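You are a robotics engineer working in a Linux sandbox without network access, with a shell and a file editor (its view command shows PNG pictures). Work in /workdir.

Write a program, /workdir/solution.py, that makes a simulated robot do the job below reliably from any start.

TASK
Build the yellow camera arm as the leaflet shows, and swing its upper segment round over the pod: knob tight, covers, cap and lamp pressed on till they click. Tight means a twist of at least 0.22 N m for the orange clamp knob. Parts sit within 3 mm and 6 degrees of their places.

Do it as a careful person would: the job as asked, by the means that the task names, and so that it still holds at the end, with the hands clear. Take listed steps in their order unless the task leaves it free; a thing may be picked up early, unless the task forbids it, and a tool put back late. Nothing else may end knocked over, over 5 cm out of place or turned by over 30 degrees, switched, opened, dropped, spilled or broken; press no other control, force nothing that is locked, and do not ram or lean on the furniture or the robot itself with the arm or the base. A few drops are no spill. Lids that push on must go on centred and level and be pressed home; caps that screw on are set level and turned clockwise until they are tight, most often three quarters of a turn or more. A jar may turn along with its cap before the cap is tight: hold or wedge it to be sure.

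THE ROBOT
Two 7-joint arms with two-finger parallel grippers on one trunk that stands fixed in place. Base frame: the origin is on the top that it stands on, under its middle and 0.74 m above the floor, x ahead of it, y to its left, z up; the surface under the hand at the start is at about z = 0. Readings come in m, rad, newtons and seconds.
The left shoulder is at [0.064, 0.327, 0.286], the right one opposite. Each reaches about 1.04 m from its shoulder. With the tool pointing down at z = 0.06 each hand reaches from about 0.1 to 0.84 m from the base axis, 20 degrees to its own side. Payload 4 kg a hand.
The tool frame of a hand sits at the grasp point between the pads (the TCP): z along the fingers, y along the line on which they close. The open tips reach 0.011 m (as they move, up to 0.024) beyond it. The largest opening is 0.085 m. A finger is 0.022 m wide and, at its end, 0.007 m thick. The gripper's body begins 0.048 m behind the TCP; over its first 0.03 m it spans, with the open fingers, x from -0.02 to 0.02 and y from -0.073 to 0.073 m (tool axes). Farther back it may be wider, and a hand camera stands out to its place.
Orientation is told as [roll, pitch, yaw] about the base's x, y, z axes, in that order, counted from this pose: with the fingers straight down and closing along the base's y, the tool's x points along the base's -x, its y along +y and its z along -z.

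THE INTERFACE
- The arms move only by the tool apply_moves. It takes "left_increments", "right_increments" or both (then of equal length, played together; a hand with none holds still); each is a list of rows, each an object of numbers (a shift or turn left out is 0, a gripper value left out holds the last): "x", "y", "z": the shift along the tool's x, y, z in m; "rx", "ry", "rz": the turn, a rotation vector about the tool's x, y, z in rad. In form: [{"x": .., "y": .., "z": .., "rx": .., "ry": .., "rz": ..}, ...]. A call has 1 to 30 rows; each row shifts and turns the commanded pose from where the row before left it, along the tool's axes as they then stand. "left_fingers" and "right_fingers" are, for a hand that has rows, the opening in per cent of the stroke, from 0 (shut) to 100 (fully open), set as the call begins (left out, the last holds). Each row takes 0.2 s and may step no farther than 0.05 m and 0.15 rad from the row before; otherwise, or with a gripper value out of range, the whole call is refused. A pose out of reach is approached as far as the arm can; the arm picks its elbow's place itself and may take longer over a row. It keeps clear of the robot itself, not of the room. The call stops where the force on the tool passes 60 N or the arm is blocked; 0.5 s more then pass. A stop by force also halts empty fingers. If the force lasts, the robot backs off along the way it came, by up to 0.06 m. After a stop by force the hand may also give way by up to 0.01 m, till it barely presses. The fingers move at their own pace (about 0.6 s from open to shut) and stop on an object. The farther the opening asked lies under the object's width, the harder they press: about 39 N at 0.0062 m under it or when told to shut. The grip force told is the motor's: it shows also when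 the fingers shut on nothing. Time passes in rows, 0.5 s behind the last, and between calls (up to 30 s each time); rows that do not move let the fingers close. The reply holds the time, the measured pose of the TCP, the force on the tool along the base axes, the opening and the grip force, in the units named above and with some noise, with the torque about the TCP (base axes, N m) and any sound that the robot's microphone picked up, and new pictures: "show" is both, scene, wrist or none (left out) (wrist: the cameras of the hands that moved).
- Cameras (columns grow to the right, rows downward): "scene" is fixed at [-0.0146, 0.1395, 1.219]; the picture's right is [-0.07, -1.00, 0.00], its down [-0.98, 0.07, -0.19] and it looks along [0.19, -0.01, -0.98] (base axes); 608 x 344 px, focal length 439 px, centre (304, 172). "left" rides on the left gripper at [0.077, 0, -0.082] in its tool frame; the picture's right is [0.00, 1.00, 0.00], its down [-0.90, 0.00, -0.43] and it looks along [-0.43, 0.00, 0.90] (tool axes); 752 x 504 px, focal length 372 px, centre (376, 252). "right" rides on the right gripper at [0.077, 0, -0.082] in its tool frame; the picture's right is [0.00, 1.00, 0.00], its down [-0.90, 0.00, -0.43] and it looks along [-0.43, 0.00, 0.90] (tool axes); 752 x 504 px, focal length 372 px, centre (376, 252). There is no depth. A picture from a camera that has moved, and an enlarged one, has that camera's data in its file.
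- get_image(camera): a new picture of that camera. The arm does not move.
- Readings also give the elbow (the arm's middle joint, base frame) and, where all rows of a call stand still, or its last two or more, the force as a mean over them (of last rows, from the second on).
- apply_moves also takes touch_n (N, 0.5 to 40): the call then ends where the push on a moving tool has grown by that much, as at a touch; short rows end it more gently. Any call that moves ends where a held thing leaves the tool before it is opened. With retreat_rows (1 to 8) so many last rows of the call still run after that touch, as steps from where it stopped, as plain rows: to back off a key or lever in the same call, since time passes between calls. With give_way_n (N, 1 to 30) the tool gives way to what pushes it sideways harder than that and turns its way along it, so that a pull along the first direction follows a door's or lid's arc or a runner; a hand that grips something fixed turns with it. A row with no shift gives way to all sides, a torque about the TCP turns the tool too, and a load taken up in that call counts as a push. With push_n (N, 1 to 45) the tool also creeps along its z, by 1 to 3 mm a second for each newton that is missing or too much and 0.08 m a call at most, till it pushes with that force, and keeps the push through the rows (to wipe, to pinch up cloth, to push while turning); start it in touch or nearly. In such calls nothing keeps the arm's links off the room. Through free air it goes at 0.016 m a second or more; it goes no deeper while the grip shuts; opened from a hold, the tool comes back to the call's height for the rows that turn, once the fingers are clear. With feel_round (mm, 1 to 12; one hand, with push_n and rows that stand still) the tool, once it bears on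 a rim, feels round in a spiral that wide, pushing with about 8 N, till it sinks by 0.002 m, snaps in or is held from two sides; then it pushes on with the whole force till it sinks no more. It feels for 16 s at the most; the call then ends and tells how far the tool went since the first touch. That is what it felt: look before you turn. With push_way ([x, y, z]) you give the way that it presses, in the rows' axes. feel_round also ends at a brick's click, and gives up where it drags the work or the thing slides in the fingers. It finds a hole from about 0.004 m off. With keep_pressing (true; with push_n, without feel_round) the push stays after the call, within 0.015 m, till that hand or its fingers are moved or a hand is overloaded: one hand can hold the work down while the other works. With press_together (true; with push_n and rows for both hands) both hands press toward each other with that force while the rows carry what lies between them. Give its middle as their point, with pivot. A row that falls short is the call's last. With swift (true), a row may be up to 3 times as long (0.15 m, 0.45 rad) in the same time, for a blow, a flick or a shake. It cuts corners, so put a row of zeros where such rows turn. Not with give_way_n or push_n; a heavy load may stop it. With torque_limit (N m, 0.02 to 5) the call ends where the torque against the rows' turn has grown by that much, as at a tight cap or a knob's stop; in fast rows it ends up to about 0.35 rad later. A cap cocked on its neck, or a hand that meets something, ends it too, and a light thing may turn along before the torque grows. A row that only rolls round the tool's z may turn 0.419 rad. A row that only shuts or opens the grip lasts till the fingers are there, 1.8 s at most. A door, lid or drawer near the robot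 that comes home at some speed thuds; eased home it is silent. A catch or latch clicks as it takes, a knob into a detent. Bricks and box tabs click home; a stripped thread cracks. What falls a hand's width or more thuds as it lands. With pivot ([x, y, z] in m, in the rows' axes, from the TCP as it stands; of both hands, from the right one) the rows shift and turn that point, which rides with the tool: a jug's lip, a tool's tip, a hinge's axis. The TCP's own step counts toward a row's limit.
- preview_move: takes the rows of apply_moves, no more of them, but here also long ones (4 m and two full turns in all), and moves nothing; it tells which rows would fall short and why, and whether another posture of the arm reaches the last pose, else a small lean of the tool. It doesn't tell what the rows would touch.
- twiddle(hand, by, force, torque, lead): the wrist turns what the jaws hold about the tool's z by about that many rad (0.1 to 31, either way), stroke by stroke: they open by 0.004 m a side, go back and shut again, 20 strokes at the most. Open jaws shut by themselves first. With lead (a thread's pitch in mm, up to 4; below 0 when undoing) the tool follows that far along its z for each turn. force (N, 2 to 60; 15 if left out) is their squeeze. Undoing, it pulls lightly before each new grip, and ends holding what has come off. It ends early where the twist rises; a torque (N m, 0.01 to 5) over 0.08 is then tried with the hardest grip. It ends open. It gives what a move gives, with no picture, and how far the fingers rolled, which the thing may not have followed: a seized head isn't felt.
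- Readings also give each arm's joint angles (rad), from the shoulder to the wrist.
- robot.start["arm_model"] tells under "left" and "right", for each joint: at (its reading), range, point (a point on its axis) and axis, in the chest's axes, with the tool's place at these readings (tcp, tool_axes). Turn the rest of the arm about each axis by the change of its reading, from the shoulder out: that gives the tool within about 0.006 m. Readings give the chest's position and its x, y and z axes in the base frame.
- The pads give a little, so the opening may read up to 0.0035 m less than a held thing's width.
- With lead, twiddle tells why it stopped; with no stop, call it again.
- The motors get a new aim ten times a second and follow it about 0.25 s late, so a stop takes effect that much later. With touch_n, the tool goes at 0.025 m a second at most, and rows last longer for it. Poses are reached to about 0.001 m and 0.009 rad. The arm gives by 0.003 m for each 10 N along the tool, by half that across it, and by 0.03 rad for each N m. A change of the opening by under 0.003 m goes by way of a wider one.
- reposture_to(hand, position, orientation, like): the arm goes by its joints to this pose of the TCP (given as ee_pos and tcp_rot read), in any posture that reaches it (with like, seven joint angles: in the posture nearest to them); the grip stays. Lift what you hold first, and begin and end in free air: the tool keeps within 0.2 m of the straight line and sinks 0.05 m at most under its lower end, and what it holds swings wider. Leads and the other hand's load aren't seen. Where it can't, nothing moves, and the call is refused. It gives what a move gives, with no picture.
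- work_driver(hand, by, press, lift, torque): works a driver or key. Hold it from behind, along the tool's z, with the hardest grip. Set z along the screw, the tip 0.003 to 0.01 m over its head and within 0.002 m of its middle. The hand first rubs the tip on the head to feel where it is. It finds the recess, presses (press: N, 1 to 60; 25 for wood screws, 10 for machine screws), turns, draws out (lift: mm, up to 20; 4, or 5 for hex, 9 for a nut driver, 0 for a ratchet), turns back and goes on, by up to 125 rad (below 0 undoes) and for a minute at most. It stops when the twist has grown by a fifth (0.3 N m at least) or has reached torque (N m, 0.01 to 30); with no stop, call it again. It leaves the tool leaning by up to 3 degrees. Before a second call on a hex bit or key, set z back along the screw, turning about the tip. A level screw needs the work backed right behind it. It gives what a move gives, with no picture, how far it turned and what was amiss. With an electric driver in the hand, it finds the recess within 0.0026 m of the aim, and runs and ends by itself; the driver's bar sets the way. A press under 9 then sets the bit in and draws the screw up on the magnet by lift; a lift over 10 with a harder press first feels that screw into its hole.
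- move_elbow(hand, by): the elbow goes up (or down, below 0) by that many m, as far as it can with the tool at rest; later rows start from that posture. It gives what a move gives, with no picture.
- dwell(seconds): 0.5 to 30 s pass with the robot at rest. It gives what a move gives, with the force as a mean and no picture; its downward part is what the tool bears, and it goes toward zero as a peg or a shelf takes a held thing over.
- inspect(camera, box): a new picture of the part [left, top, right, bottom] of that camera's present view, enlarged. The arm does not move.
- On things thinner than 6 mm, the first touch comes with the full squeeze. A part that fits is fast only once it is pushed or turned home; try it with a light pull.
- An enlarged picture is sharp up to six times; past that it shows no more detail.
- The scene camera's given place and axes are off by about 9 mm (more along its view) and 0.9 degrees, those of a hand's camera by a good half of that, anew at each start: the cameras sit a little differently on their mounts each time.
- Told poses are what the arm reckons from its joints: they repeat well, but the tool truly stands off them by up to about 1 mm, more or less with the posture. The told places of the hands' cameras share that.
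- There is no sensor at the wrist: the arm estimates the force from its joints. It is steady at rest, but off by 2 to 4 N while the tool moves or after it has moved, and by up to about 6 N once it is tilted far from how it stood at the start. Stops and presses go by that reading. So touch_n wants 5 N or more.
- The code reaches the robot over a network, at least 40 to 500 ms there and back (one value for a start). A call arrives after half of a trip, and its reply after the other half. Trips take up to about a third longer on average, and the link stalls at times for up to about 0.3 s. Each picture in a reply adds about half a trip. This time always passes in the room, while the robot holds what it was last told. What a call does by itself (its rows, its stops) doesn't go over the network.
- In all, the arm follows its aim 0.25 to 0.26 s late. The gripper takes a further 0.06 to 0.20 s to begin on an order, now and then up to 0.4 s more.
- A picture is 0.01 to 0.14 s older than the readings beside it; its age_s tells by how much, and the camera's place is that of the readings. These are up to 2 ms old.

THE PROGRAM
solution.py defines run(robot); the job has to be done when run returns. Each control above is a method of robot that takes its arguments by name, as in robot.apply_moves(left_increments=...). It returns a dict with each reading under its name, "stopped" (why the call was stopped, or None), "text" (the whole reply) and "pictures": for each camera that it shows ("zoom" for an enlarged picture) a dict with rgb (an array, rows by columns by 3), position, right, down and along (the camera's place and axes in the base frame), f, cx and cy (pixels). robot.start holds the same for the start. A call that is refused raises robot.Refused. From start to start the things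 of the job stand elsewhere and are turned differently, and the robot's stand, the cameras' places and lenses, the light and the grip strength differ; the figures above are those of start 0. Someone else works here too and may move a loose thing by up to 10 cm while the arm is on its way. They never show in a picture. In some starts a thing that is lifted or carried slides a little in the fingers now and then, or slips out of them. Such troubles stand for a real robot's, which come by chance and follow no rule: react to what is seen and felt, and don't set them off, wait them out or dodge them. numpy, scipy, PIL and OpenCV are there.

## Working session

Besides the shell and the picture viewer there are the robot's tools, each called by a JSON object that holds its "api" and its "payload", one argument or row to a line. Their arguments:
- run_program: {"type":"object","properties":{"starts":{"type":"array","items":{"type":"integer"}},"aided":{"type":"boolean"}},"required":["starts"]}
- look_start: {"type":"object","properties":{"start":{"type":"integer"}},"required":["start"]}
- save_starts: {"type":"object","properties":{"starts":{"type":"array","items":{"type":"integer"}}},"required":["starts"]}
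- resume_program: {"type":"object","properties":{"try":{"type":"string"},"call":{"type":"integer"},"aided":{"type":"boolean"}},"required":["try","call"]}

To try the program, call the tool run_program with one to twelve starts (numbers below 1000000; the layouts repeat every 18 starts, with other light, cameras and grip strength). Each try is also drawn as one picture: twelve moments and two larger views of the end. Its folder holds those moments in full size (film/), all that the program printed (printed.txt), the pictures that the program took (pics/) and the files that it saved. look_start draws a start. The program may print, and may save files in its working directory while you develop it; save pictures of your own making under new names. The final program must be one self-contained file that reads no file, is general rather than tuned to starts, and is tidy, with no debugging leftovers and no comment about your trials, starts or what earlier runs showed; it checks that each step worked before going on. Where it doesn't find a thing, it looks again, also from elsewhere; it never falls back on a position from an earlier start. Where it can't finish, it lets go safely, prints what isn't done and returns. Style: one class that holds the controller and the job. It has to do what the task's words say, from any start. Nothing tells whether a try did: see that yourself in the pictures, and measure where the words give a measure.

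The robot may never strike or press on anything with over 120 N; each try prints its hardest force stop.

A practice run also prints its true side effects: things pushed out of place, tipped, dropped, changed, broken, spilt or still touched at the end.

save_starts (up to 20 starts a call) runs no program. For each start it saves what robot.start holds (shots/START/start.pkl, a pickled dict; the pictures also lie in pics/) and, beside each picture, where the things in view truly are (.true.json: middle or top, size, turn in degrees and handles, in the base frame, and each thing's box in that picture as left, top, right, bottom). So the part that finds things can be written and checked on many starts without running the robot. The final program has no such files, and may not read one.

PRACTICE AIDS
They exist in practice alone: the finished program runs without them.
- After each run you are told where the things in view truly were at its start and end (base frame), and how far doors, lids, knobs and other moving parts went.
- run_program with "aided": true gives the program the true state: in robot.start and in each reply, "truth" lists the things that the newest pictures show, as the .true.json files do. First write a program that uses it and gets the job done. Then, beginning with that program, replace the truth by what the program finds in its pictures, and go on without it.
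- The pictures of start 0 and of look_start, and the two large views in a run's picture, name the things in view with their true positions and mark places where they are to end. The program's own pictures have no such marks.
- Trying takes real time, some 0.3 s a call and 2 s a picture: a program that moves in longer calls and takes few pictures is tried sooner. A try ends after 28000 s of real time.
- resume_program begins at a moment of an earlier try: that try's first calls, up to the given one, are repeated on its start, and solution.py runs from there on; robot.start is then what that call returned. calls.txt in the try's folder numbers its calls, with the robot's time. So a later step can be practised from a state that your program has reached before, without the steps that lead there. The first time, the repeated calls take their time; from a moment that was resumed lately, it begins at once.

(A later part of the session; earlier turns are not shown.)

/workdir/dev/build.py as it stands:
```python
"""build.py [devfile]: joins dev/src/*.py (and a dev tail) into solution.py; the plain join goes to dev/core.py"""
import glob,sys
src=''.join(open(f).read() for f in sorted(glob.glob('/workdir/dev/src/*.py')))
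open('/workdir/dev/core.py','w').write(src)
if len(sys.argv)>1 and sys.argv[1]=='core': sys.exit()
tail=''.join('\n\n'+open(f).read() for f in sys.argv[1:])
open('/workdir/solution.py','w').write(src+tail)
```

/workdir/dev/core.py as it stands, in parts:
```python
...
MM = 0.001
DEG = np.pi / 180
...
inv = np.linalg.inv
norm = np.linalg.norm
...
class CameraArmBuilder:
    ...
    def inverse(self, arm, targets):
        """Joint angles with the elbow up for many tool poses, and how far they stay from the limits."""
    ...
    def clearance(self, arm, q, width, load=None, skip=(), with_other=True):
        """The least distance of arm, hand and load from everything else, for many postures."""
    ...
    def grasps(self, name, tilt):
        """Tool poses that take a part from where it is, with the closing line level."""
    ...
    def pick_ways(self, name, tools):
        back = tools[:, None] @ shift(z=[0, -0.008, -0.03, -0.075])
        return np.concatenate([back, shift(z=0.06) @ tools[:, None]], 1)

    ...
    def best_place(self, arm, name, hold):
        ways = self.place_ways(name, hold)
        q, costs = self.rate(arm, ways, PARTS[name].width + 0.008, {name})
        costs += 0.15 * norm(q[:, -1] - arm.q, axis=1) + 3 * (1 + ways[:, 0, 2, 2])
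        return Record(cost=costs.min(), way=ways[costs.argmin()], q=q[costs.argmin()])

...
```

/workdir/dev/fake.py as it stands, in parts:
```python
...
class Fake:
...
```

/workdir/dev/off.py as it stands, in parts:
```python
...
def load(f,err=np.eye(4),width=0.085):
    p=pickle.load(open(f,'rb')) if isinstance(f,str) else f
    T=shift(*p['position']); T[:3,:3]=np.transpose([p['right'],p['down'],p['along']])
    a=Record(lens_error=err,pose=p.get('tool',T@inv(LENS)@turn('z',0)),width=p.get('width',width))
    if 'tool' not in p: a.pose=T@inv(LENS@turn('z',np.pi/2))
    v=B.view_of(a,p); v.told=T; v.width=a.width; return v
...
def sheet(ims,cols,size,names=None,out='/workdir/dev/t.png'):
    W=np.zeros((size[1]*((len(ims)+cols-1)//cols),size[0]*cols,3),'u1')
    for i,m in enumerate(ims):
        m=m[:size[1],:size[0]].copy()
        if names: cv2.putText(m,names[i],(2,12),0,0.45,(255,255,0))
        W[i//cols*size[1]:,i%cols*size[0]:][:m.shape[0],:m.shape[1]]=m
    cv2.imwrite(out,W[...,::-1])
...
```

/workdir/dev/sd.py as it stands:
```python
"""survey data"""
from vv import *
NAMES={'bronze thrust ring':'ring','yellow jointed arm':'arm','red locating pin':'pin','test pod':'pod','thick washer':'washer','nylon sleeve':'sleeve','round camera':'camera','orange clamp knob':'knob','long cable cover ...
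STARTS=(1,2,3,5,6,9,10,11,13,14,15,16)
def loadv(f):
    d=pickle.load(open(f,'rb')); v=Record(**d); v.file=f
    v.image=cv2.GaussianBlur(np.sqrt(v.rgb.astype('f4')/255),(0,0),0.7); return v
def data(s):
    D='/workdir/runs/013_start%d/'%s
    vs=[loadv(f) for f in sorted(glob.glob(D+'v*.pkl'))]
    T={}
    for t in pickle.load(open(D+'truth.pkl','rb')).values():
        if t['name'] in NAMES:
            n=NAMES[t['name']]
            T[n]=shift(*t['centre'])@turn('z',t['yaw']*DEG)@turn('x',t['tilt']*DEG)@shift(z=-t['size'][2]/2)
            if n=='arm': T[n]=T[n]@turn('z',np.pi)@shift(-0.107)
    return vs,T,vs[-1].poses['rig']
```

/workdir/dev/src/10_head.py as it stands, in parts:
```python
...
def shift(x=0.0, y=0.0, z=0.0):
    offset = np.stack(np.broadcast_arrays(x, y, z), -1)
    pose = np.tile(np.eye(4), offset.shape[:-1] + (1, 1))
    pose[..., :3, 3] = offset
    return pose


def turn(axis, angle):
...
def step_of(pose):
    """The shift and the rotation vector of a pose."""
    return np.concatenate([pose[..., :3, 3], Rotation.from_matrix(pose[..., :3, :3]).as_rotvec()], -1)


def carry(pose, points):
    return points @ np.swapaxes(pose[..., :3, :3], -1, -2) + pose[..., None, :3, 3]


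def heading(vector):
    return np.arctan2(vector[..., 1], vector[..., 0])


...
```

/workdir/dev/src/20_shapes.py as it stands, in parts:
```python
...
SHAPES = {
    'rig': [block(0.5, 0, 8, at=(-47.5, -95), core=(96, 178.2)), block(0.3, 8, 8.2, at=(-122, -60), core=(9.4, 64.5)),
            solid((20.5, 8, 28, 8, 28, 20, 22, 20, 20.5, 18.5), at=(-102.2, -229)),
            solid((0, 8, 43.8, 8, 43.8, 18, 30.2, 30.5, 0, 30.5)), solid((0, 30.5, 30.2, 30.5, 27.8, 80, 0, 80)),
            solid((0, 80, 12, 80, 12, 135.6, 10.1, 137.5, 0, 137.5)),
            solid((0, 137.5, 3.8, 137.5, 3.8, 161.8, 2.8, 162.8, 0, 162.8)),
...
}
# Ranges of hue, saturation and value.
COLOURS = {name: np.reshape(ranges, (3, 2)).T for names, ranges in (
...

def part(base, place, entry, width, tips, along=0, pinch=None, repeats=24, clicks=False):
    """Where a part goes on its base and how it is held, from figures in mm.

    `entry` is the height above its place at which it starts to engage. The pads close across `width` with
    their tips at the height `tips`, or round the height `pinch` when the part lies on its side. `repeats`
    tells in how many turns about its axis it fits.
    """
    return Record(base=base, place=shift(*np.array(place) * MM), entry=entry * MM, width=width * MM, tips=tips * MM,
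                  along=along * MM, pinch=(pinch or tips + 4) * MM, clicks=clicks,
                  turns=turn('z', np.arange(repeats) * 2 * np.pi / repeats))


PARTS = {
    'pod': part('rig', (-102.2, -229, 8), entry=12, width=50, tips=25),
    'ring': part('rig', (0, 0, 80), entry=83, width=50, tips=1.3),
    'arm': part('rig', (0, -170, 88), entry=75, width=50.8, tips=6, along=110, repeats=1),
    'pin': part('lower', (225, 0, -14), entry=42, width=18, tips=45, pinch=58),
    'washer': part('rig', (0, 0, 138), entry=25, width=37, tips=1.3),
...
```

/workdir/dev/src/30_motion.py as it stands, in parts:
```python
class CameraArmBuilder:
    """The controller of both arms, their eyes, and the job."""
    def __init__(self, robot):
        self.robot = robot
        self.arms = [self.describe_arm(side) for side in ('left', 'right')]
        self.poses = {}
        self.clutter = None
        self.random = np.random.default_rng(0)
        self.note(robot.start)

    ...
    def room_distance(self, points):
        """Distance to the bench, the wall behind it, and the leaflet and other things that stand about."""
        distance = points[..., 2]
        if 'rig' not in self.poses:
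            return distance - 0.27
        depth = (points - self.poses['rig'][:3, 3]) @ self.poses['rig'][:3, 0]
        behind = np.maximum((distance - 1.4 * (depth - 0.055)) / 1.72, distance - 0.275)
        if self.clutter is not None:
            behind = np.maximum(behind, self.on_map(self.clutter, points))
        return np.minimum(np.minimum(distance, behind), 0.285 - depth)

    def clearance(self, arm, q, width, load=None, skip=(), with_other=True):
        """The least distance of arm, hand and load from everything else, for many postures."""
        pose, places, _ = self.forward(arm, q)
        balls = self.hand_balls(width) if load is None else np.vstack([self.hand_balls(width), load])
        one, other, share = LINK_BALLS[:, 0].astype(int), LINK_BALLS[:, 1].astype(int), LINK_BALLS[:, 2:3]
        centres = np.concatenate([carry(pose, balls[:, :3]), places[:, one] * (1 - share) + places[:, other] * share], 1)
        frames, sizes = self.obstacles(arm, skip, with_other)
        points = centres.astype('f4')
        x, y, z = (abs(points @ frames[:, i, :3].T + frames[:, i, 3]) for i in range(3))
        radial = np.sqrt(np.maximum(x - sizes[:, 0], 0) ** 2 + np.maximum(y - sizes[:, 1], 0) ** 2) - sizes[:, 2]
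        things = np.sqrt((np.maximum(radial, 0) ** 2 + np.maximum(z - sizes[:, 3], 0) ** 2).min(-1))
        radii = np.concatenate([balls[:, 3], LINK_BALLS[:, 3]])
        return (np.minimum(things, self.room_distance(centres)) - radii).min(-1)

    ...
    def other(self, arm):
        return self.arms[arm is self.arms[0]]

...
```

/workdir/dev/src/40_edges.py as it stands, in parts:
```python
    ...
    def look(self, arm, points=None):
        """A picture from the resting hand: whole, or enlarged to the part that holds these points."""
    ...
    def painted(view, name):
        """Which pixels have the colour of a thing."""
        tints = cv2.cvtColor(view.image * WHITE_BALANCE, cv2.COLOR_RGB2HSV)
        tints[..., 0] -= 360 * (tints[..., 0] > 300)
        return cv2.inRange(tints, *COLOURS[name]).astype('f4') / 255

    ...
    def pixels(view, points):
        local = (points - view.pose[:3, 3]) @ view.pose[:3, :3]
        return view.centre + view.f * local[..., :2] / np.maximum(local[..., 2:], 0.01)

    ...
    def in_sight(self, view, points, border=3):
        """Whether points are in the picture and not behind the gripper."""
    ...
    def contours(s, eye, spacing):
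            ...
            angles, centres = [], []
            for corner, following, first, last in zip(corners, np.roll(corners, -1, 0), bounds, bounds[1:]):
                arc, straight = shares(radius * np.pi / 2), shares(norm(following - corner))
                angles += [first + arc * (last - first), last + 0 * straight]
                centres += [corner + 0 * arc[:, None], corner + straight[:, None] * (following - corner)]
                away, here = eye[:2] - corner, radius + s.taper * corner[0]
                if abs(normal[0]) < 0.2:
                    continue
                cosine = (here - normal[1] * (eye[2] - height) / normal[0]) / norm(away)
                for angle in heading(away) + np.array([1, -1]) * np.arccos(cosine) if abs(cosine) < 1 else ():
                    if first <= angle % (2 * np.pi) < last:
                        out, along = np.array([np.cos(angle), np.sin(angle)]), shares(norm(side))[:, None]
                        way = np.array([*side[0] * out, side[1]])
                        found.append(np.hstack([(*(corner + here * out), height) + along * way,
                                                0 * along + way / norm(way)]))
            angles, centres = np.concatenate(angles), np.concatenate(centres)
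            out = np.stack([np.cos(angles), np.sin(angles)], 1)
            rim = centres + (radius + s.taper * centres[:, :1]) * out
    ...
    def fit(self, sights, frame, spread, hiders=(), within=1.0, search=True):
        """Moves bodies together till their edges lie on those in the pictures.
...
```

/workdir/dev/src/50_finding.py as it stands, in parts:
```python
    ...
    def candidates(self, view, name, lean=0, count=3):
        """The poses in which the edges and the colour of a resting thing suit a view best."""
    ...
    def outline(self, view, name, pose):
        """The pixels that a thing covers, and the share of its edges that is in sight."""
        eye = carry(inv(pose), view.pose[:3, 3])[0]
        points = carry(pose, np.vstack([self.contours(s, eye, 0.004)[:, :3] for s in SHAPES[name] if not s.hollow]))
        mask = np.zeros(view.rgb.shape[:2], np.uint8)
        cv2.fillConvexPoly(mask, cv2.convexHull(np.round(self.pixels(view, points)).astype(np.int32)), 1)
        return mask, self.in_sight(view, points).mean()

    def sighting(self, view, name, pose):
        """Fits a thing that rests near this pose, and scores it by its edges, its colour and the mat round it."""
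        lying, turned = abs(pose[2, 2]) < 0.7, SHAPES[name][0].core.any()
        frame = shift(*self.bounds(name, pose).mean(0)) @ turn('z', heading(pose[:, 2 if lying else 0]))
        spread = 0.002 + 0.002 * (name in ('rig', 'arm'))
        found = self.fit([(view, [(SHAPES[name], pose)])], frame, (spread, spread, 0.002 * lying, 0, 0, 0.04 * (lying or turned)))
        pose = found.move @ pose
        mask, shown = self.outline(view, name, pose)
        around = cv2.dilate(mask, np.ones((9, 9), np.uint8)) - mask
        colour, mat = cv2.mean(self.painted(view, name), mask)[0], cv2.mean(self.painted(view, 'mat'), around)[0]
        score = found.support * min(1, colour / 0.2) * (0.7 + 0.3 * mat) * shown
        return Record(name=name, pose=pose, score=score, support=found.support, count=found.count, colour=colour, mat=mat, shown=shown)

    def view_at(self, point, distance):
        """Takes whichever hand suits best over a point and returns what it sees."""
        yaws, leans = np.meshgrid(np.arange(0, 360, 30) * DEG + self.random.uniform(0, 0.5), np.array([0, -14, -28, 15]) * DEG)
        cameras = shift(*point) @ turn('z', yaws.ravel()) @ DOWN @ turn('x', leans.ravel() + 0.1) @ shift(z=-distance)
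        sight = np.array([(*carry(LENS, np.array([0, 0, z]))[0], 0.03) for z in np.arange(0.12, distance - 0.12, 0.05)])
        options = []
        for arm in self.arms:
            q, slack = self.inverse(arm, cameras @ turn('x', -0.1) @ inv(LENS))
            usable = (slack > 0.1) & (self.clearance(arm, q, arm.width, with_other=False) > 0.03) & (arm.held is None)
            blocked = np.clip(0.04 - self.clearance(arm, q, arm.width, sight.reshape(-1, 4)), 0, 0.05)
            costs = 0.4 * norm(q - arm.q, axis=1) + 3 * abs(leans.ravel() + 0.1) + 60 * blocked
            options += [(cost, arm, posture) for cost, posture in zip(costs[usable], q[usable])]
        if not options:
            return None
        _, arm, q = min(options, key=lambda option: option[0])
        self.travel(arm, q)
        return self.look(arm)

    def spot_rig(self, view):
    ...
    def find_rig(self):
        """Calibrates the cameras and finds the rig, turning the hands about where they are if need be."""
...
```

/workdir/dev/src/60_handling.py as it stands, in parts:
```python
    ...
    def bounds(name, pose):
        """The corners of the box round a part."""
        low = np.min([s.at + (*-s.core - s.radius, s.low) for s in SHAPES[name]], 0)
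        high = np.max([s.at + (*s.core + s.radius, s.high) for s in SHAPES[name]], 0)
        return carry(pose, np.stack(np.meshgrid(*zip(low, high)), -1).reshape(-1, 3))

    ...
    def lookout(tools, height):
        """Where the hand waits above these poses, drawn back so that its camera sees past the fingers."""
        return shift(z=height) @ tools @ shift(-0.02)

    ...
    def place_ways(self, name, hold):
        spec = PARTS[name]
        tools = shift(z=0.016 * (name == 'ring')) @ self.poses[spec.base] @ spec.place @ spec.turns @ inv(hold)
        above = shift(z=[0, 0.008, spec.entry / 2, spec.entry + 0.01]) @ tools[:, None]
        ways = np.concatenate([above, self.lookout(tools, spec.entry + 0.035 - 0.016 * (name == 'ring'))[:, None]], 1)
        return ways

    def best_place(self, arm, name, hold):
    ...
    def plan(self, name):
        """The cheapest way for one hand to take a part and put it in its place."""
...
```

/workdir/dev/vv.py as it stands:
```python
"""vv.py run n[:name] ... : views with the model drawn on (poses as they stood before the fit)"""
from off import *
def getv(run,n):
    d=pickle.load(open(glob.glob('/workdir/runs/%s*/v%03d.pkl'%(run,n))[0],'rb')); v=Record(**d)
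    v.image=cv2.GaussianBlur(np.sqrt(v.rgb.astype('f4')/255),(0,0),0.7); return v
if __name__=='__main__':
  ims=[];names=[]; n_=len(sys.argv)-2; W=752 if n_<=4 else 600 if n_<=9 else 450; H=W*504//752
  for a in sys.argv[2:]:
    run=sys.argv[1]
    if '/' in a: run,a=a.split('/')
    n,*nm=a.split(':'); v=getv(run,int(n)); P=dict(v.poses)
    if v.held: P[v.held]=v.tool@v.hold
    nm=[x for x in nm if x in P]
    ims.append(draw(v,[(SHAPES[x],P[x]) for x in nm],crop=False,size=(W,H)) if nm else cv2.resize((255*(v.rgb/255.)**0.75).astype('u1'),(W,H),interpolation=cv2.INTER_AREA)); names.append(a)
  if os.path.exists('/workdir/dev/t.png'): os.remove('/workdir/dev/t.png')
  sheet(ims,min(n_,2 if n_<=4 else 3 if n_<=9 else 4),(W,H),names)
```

```bash
cd /workdir/dev; python3 - <<'E'
p='src/20_shapes.py'; s=open(p).read()
a=s.index('# Ranges of hue'); b=s.index('def part(base')
s=s[:a]+'''# For each colour the ranges of hue, saturation and value, and the least share of a thing that has it.
COLOURS = {name: Record(ranges=np.reshape(figures[:6], (3, 2)).T, share=figures[6]) for names, figures in (
    ('mat', (195, 225, 0.095, 0.27, 0.2, 1, 1)), ('rig holder washer sleeve', (-60, 300, 0, 0.09, 0.55, 2, 0.7)),
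    ('cap', (-60, 300, 0, 0.09, 0.5, 0.92, 0.85)), ('short long', (-60, 300, 0, 0.09, 0.15, 0.68, 0.7)),
    ('ring', (30, 43, 0.25, 1, 0.3, 2, 0.5)), ('arm', (43, 58, 0.22, 1, 0.3, 2, 0.5)),
    ('pin', (-15, 10, 0.2, 1, 0.3, 2, 0.28)), ('knob', (11, 29, 0.25, 1, 0.3, 2, 0.5)),
    ('lamp', (125, 165, 0.18, 1, 0.3, 2, 0.45)), ('pod', (220, 240, 0.25, 1, 0.3, 2, 0.25)),
    ('camera', (205, 222, 0.255, 0.6, 0.2, 0.8, 0.3))) for name in names.split()}
WHITE_BALANCE = np.array([0.99, 1, 1.03], 'f4')
# The angles from upright at which things may rest on the bench.
LEANS = {'pin': (84,), 'camera': (0, 90)}
# Spots round the rig to look at, and a grid over the bench beside and behind the leaflet's front.
SURVEY = np.array([(0, 0.27, 0), (-0.25, 0.25, 0), (-0.22, -0.1, 0), (-0.25, -0.45, 0), (0, -0.5, 0)])
CELL = 0.004
REAR = np.stack(np.meshgrid(np.arange(-0.1, 0.3, CELL), np.arange(-0.9, 0.7, CELL), 0, indexing='ij'), -1)[:, :, 0]
PLATE = SHAPES['rig'][0]


'''+s[b:]
s=s.replace("repeats=24, clicks=False):","repeats=24, clicks=False, drop=0, squeeze=8):")
s=s.replace("""    tells in how many turns about its axis it fits.
""","""    tells in how many turns about its axis it fits. It is let go `drop` above its place, and the fingers are
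    told to shut to `squeeze` under its width.
""")
s=s.replace("clicks=clicks,\n","clicks=clicks, drop=drop * MM,\n").replace("                  turns=turn('z', np.arange(repeats)","                  squeeze=squeeze * MM, turns=turn('z', np.arange(repeats)")
s=s.replace("entry=12, width=50, tips=25)","entry=12, width=50, tips=25, squeeze=3.5)").replace("entry=83, width=50, tips=1.3)","entry=83, width=50, tips=1.3, drop=16)")
open(p,'w').write(s)

p='src/40_edges.py'; s=open(p).read()
s=s.replace("*COLOURS[name])","*COLOURS[name].ranges)")
s=s.replace("normal[0]) / norm(away)\n","normal[0]) / (norm(away) + 1e-9)\n")
open(p,'w').write(s)

p='src/30_motion.py'; s=open(p).read()
s=s.replace("""        self.clutter = None
""","""        self.loose = {*PARTS, 'holder'}
        self.sightings = []
        self.bare = REAR[..., 0] < 0.055
        self.clutter = np.zeros(self.bare.shape)
""")
a=s.index("        depth = (points"); b=s.index("    def clearance")
s=s[:a]+'''        local = carry(inv(self.poses['rig']), points)
        cells = np.clip((local - REAR[0, 0])[..., :2] / CELL + 0.5, 0, np.array(self.bare.shape) - 1).astype(int)
        slope = np.maximum((distance - 1.4 * (local[..., 0] - 0.055)) / 1.72, distance - 0.275)
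        behind = np.maximum(slope, self.clutter[cells[..., 0], cells[..., 1]])
        return np.minimum(np.minimum(distance, behind), 0.285 - local[..., 0])

'''+s[b:]
open(p,'w').write(s)

p='src/50_finding.py'; s=open(p).read()
a=s.index('    def sighting'); b=s.index('    def view_at')
s=s[:a]+'''    def frame_of(self, name, pose):
        """A level frame in the middle of a thing, with x along its length."""
        return shift(*self.bounds(name, pose).mean(0)) @ turn('z', heading(pose[:, 2 * self.lies(pose)]))

    @staticmethod
    def lies(pose):
        return int(abs(pose[2, 2]) < 0.7)

    def over_plate(self, point, margin=0.0):
        return np.all(abs(carry(inv(self.poses['rig']), point) - PLATE.at)[..., :2] < PLATE.core + margin, -1)

    def sighting(self, view, name, pose):
        """Fits a thing that rests near this pose, and scores it by its edges, its colour and the mat round it."""
        middle = self.bounds(name, pose).mean(0)
        raised = self.over_plate(middle)[0]
        pose = shift(*(view.pose[:3, 3] - middle) * raised * PLATE.high / view.pose[2, 3]) @ pose
        spread, turned = 0.002 + 0.002 * (name == 'arm'), self.lies(pose) or SHAPES[name][0].core.any()
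        found = self.fit([(view, [(SHAPES[name], pose)])], self.frame_of(name, pose),
                         (spread, spread, 0.002 * self.lies(pose), 0, 0, 0.04 * turned))
        pose = found.move @ pose
        mask, shown = self.outline(view, name, pose)
        around = cv2.dilate(mask, np.ones((9, 9), np.uint8)) - mask
        colour = min(1, cv2.mean(self.painted(view, name), mask)[0] / COLOURS[name].share)
        mat = max(cv2.mean(self.painted(view, 'mat'), around)[0], 0.5 * raised)
        return Record(name=name, pose=pose, middle=self.bounds(name, pose).mean(0),
                      score=found.support * colour * shown * (0.5 + 0.5 * mat))

    def best_sightings(self):
        """For each loose thing its best sighting, where no better one of another thing has that spot."""
        best = {}
        for each in sorted(self.sightings, key=lambda sighting: -sighting.score):
            if each.name not in best and all(norm((each.middle - other.middle)[:2]) > 0.025 for other in best.values()):
                best[each.name] = each
        return best

    def forget(self, name):
        """Drops what was seen of a thing, and of anything on its spot."""
        middle = self.bounds(name, self.poses.pop(name)).mean(0)
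        self.sightings = [each for each in self.sightings if each.name != name and norm((each.middle - middle)[:2]) > 0.025]

    def notice(self, view):
        """Notes the loose things that a view shows."""
        seen = [self.sighting(view, name, pose) for name in sorted(self.loose) for lean in LEANS.get(name, (0,))
                for pose in self.candidates(view, name, lean)]
        self.sightings += [each for each in seen if each.score > 0.38]
        self.poses = {name: pose for name, pose in self.poses.items() if name not in self.loose}
        self.poses.update({name: each.pose for name, each in self.best_sightings().items()})
        self.chart(view)

    def chart(self, view):
        """Maps the bare mat behind the plate; from the first unknown thing backwards all counts as taken."""
        bare = self.painted(view, 'mat')
        for name in self.loose & set(self.poses):
            bare = np.maximum(bare, cv2.dilate(self.outline(view, name, self.poses[name])[0], np.ones((9, 9), np.uint8)))
        cells = carry(self.poses['rig'], REAR)
        shown = cv2.remap(bare, self.pixels(view, cells).astype('f4'), None, cv2.INTER_LINEAR)
        self.bare |= (shown > 0.5) & self.in_sight(view, cells)
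        taken = cv2.morphologyEx((~self.bare).astype(np.uint8), cv2.MORPH_OPEN, np.ones((3, 3), np.uint8))
        self.clutter = CELL * (cv2.distanceTransform(1 - np.maximum.accumulate(taken), cv2.DIST_L2, 5) - 0.5)

'''+s[b:]
s=s.replace('''    def view_at(self, point, distance):
        """Takes whichever hand suits best over a point and returns what it sees."""''','''    def view_at(self, point, distance, points=None):
        """Takes whichever empty hand suits best over a point and returns what it sees, if any gets there."""''')
s=s.replace("        return self.look(arm)\n","        return self.look(arm, points)\n")
s+='''
    def look_over(self, spot):
        """Looks down on a spot of the bench from well above, and notes what is there."""
        view = self.view_at(spot, 0.42)
        if view is not None:
            self.notice(view)

    def search(self, name, near=None):
        """Looks about till a loose thing shows clearly, beginning round the spot where it was last."""
        spots = carry(self.poses['rig'], SURVEY)
        if near is not None:
            spots = np.array([near * (1, 1, 0), *spots[np.argsort(norm(spots - near, axis=1))]])
        for spot in [*spots, *spots + self.random.uniform(-0.12, 0.12, spots.shape) * (1, 1, 0)]:
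            best = self.best_sightings().get(name)
            if best and best.score > 0.55:
                return
            self.look_over(spot)

    def survey(self):
        """Finds the rig, then the parts and whatever else stands on the bench."""
        self.find_rig()
        for arm in self.arms:
            self.notice(arm.first_view)
        for spot in carry(self.poses['rig'], SURVEY):
            self.look_over(spot)
        for name in PARTS:
            self.search(name)
'''
open(p,'w').write(s)

p='src/60_handling.py'; s=open(p).read()
s=s.replace("shift(z=0.016 * (name == 'ring')) @ self","shift(z=spec.drop) @ self")
s=s.replace("""        above = shift(z=[0, 0.008, spec.entry / 2, spec.entry + 0.01]) @ tools[:, None]
        ways = np.concatenate([above, self.lookout(tools, spec.entry + 0.035 - 0.016 * (name == 'ring'))[:, None]], 1)
        return ways
""","""        entry = spec.entry - spec.drop
        above = shift(z=[0, 0.008, entry / 2, entry + 0.01]) @ tools[:, None]
        return np.concatenate([above, self.lookout(tools, entry + 0.035)[:, None]], 1)
""")
open(p,'w').write(s)
E
python3 build.py core
cat > c6.py <<'E'
from sd import *
import sys
ims=[]
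for s in map(int,sys.argv[1:]):
    vs,T,rig=data(s); t0=time.time()
    b=CameraArmBuilder(Fake(s)); b.poses['rig']=rig
    for v in vs[-2:]+vs[:-2]: b.notice(v)
    best=b.best_sightings(); t1=time.time()
    o=[]
    for n in T:
        if n not in best: o.append(n+' MISSING'); continue
        e=norm((best[n].middle-b.bounds(n,T[n]).mean(0))[:2])*1000
        if e>5 or best[n].score<0.62: o.append('%s %.2f %.0fmm'%(n,best[n].score,e))
    pickle.dump((b.poses,b.clutter),open('/tmp/state%d.pkl'%s,'wb'))
    P=[]
    for n in PARTS:
        p=b.plan(n); P.append('%s:%s'%(n[:4],'NONE' if p is None else '%s%d/%.1f'%(p.arm.side[0],round(p.tilt/DEG),p.cost)))
        b.poses[n]=b.poses[PARTS[n].base]@PARTS[n].place
        if n=='arm': b.poses['lower']=b.poses['upper']=b.poses.pop('arm')
        if n=='pin': b.poses['upper']=b.poses['upper']@turn('z',120*DEG)
    print(s,'%.0fs %.0fs'%(t1-t0,time.time()-t1),o,' '.join(P),flush=True)
    cv2.imwrite('/tmp/map%d.png'%s,np.dstack([b.bare*120,(b.clutter>0)*120,b.bare*0]).astype('u1')[::-1,::-1])
E
(python3 c6.py 1 2 3 5 6 9 & python3 c6.py 10 11 13 14 15 16; wait); rm -f t.png; python3 -c "
from sd import *
sheet([cv2.imread('/tmp/map%d.png'%s) for s in STARTS],3,(404,104),[str(s) for s in STARTS])"
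```

```text
10 15s 1s [] pod:r0/0.3 ring:l15/0.9 arm:l-15/1.8 pin:l15/6.0 wash:l0/0.3 knob:l0/0.6 cap:l0/0.9 shor:l0/1.9 long:r15/2.6 slee:l0/0.4 came:l0/0.3 lamp:r0/0.2
1 17s 1s ['sleeve 0.84 6mm'] pod:r0/0.3 ring:r-15/1.3 arm:l0/1.2 pin:l-15/inf wash:l-15/1.5 knob:l-15/1.5 cap:r0/0.9 shor:l0/2.3 long:l0/2.3 slee:r0/0.2 came:l-15/1.6 lamp:r0/0.2
11 17s 1s [] pod:l0/0.5 ring:r0/0.4 arm:NONE pin:l-15/5.5 wash:r0/0.4 knob:r0/0.3 cap:r15/1.5 shor:r-15/2.9 long:l0/2.4 slee:l0/0.6 came:r0/0.5 lamp:l0/0.5
2 18s 1s ['pin 0.61 1mm'] pod:r15/1.0 ring:r15/1.1 arm:l0/1.0 pin:r-15/4.1 wash:r15/1.2 knob:l0/0.6 cap:l0/0.9 shor:r0/2.2 long:r0/1.9 slee:l-15/1.5 came:l0/0.3 lamp:l15/1.1
13 16s 1s [] pod:r0/0.3 ring:l-30/2.2 arm:r0/1.1 pin:r0/5.6 wash:l0/0.3 knob:r-15/1.1 cap:r0/0.8 shor:r0/1.9 long:l0/2.1 slee:l15/1.1 came:r0/0.3 lamp:r0/0.3
3 18s 1s [] pod:r15/1.2 ring:r0/0.8 arm:l0/0.9 pin:r0/4.0 wash:l15/1.0 knob:r-15/1.5 cap:r0/1.2 shor:l-15/2.9 long:r-15/3.3 slee:l0/0.3 came:r0/0.7 lamp:l15/1.1
5 19s 1s [] pod:r15/1.2 ring:l-30/2.2 arm:NONE pin:l0/7.2 wash:l30/2.2 knob:l-30/3.0 cap:l0/1.3 shor:l-30/3.8 long:l-30/4.1 slee:l0/0.8 came:l-15/1.6 lamp:r15/0.9
14 24s 1s [] pod:r15/2.1 ring:r-15/1.1 arm:r15/3.4 pin:r15/3.4 wash:l-40/2.8 knob:l15/0.9 cap:r0/0.8 shor:r-30/3.8 long:l0/2.3 slee:r15/0.9 came:r15/1.0 lamp:l-15/2.1
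6 16s 1s ['pin 0.60 1mm'] pod:r15/1.5 ring:r0/0.7 arm:l15/1.6 pin:r0/inf wash:l0/0.3 knob:r0/0.7 cap:r-15/2.2 shor:r-15/3.1 long:l-15/2.7 slee:l0/0.3 came:l0/0.4 lamp:r-15/1.5
15 16s 1s [] pod:r0/0.3 ring:r15/1.1 arm:l0/1.2 pin:l-40/3.3 wash:r-15/1.4 knob:r15/1.0 cap:r0/0.9 shor:l0/2.2 long:l0/2.3 slee:r0/0.2 came:l-40/3.3 lamp:r0/0.6
16 16s 1s [] pod:r15/2.0 ring:l0/0.5 arm:r-15/1.6 pin:l-15/3.7 wash:r0/0.4 knob:l-15/1.1 cap:r-40/3.6 shor:r-15/3.0 long:r0/1.9 slee:r15/0.9 came:r0/1.1 lamp:r-15/1.2
9 18s 1s [] pod:r0/0.7 ring:l0/0.4 arm:r0/1.6 pin:l-40/3.6 wash:r0/1.0 knob:r0/0.9 cap:l0/0.9 shor:r0/2.3 long:l0/2.1 slee:l-15/1.1 came:l0/0.7 lamp:r0/1.1
```

View /workdir/dev/t.png

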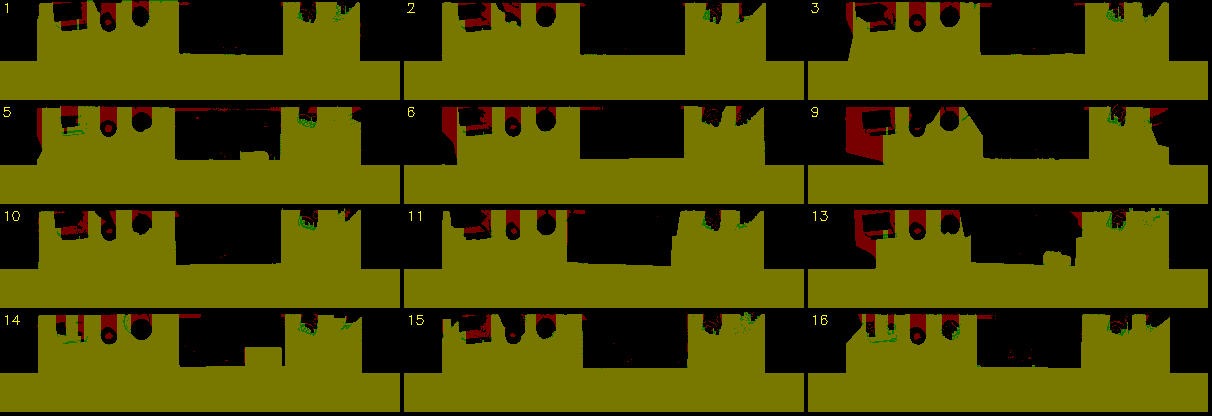

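```bash
cd /workdir/dev; python3 - <<'E'
p='src/50_finding.py'; s=open(p).read()
s=s.replace("""        self.sightings += [each for each in seen if each.score > 0.38]
""","""        seen = [each for each in seen if each.score > 0.38]
        self.sightings += seen
""")
s=s.replace("        self.chart(view)\n","        self.chart(view, [each for each in seen if each.name in self.poses and norm(each.pose[:3, 3] - self.poses[each.name][:3, 3]) < 0.015])\n")
s=s.replace("def chart(self, view):","def chart(self, view, known):")
s=s.replace("""        for name in self.loose & set(self.poses):
            bare = np.maximum(bare, cv2.dilate(self.outline(view, name, self.poses[name])[0], np.ones((9, 9), np.uint8)))""","""        for each in known:
            bare = np.maximum(bare, cv2.dilate(self.outline(view, each.name, each.pose)[0], np.ones((9, 9), np.uint8)))""")
open(p,'w').write(s)
E
python3 build.py core
cat > p1.py <<'E'
from sd import *
def state(s,upto):
    b=CameraArmBuilder(Fake(s)); b.poses,b.clutter=pickle.load(open('/tmp/state%d.pkl'%s,'rb'))
    for n in PARTS:
        if n==upto: break
        b.poses[n]=b.poses[PARTS[n].base]@PARTS[n].place
        if n=='arm': b.poses['lower']=b.poses['upper']=b.poses.pop('arm')
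        if n=='pin': b.poses['upper']=b.poses['upper']@turn('z',120*DEG)
    return b
if __name__=='__main__':
 for s,n in ((5,'arm'),(11,'arm'),(1,'pin'),(6,'pin')):
  b=state(s,n); print(s,n,step_of(b.poses[n])[:3],heading(b.poses[n][:,2*b.lies(b.poses[n])])/DEG)
  for arm in b.arms:
    for tilt in np.array([0,15,-15,30,-30,45,-40])*DEG:
        ways=b.pick_ways(n,b.grasps(n,tilt))
        for w in ways:
            q,sl=b.inverse(arm,w); c=b.clearance(arm,q,PARTS[n].width+0.014,skip={n},with_other=False)
            if sl.min()>-0.5: print('  ',arm.side[0],round(tilt/DEG),'slack %.2f'%sl.min(),'clear',c*1000,'place %.1f'%b.best_place(arm,n,inv(w[0])@b.poses[n]).cost)
E
python3 p1.py; python3 vv.py 013_start5 4 013_start11/2 013_start11/3 013_start11/4
```

```text
5 arm [-0.15 -0.11  0.  ] 99.99378158608714
   l 0 slack 0.22 clear [-27.07 -26.89 -31.77 -38.9  -36.99] place inf
   l 15 slack 0.40 clear [-60. -60. -60. -60. -60.] place inf
   l -15 slack 0.02 clear [-14.35 -11.06 -11.     3.69  -9.  ] place inf
   l 30 slack 0.29 clear [-65.17 -63.36 -58.07 -46.96 -56.43] place 1.2
   l -30 slack 0.17 clear [ 4.58  3.7   5.36 14.44 -7.77] place inf
   l 45 slack 0.25 clear [-64.94 -63.17 -58.55 -50.41 -53.89] place 2.4
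   l -40 slack -0.08 clear [ 8.4  13.85 14.73 25.88 -6.61] place inf
   r 0 slack 0.22 clear [-27.3  -27.05 -31.94 -39.11 -37.19] place inf
   r 15 slack -0.11 clear [-19.   -19.   -11.    -6.76  -9.  ] place 1.2
   r -15 slack 0.62 clear [-64.34 -62.14 -60.   -60.   -60.  ] place inf
   r 30 slack 0.02 clear [-12.86 -11.   -11.    -3.82  -9.  ] place inf
   r -30 slack 0.59 clear [-83.45 -81.44 -76.45 -70.   -70.  ] place inf
   r 45 slack -0.17 clear [ 4.61  3.79  4.37 14.8  -9.  ] place inf
   r -40 slack 0.33 clear [-90.  -90.  -90.  -90.  -88.8] place inf
11 arm [ 0.16 -0.24 -0.  ] 102.13692782040113
   l 0 slack -0.04 clear [ 9.13 17.13 27.64 32.44 30.79] place 0.7
   l 15 slack -0.05 clear [-23.68 -24.97 -27.3  -13.77  -9.16] place 0.9
   l -15 slack -0.10 clear [-6.03 -6.47 -3.98 27.83 22.55] place 0.8
   l 30 slack -0.06 clear [-54.95 -55.39 -55.87 -48.64 -52.41] place 1.2
   l -30 slack -0.07 clear [-23.04 -17.08 -13.08  -3.43  -7.83] place 1.7
   l -40 slack -0.08 clear [-30.   -30.   -16.35  -5.83 -11.46] place inf
   r 0 slack -0.25 clear [ 9.13 17.13 32.82 60.82 55.36] place 0.3
   r 15 slack -0.31 clear [-13.66 -14.94 -17.44  -3.95  -1.32] place 0.4
   r -15 slack 0.13 clear [-6.03 -6.47 -3.98 27.83 22.55] place 0.4
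   r 30 slack -0.49 clear [-44.97 -45.4  -45.86 -39.99 -43.16] place 0.6
   r -30 slack 0.35 clear [-23.04 -17.08 -13.08  -3.43  -7.83] place 2.2
   r 45 slack -0.42 clear [-34.74 -32.3  -27.94 -21.59 -34.7 ] place 1.1
   r -40 slack 0.50 clear [-30.   -30.   -16.35  -5.83 -11.46] place inf
1 pin [0.56 0.31 0.  ] 52.65180176637094
   l 0 slack 0.53 clear [-32.   -32.   -29.27 -21.   -21.  ] place 3.3
   l 0 slack 0.53 clear [-11.21 -11.21 -11.21  -3.87 -11.21] place 3.4
   l 15 slack 0.29 clear [-13.   -13.    -9.    11.62  -5.2 ] place 5.0
   l 15 slack 0.56 clear [-34.21 -35.   -32.94 -23.9  -24.  ] place 2.6
   l -15 slack 0.75 clear [-34.21 -35.   -32.94 -28.   -32.  ] place 2.4
   l -15 slack 0.29 clear [ 4.36 12.09 21.   23.   15.94] place inf
   l 30 slack 0.28 clear [ 4.27  8.    7.    1.5  18.25] place inf
   l 30 slack 0.34 clear [-53.17 -47.   -46.84 -60.48 -39.4 ] place 1.9
   l -30 slack 0.34 clear [-53.11 -47.   -46.79 -60.43 -39.4 ] place 1.7
   l -30 slack 0.28 clear [-3.09 -5.21 -0.69  1.5  19.  ] place inf
   l 45 slack 0.37 clear [-9.14 -9.82 -9.   -1.42  7.  ] place inf
   l -40 slack -0.15 clear [-77.   -77.   -77.34 -94.89 -65.65] place 1.3
   l -40 slack 0.41 clear [-19.04 -22.15 -20.27 -11.09   5.9 ] place inf
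   r 30 slack 0.15 clear [ 4.27  8.    7.    1.5  18.25] place inf
   r -30 slack -0.07 clear [-3.09 -5.21 -0.69  1.5  19.  ] place inf
   r 45 slack -0.19 clear [-9.17 -9.86 -9.   -1.42  7.  ] place inf
   r -40 slack -0.05 clear [-19.04 -22.15 -20.27 -11.09   5.9 ] place inf
6 pin [0.46 0.22 0.  ] -7.7569916219713635
   l 0 slack 0.38 clear [-2.6  -2.6  -2.6  13.08  4.36] place 3.1
   l 0 slack 0.03 clear [ 3.17 11.17 27.2  31.83 30.23] place 3.2
   l 15 slack -0.08 clear [ 3.15 10.87 31.73 42.55 38.08] place 4.6
   l 15 slack -0.00 clear [ 3.15  6.77  0.78 -0.72  7.7 ] place 2.4
   l -15 slack 0.77 clear [-32.   -30.94 -23.18 -17.   -13.8 ] place 2.2
   l -15 slack -0.08 clear [ 3.15 10.87 32.12 42.55 38.07] place inf
   l 30 slack -0.06 clear [ 3.06  9.99 29.04 44.07 39.69] place inf
   l 30 slack -0.01 clear [-46.79 -45.99 -36.42 -58.72 -21.55] place 1.8
   l -30 slack 0.30 clear [-46.76 -45.96 -36.39 -58.7  -32.  ] place 1.4
   l -30 slack -0.06 clear [ 3.06  9.99 29.04 44.07 39.69] place inf
   l 45 slack -0.14 clear [ 2.92  8.58 20.28 26.61 30.04] place inf
   l -40 slack -0.17 clear [ -67.23  -73.    -86.34 -115.02  -67.23] place 1.0
   l -40 slack -0.08 clear [ 2.97  9.1  25.39 34.44 34.54] place inf
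   r 0 slack 0.11 clear [-2.6  -2.6  -2.6  13.08  4.36] place 3.8
   r 0 slack 0.11 clear [ 3.17 11.17 29.71 28.09 28.47] place inf
   r 15 slack 0.52 clear [ 3.15 10.87 22.65 21.1  21.94] place inf
   r -15 slack 0.52 clear [ 3.15 10.87 22.65 21.09 21.94] place inf
   r 30 slack 0.63 clear [ 3.06  9.99 21.62 20.52 20.93] place inf
   r -30 slack 0.63 clear [ 3.06  9.99 21.62 20.52 20.93] place inf
   r 45 slack 0.66 clear [ 2.92  8.58 20.28 21.22 21.46] place inf
   r -40 slack 0.64 clear [ 2.97  9.1  22.19 20.78 21.12] place inf
```

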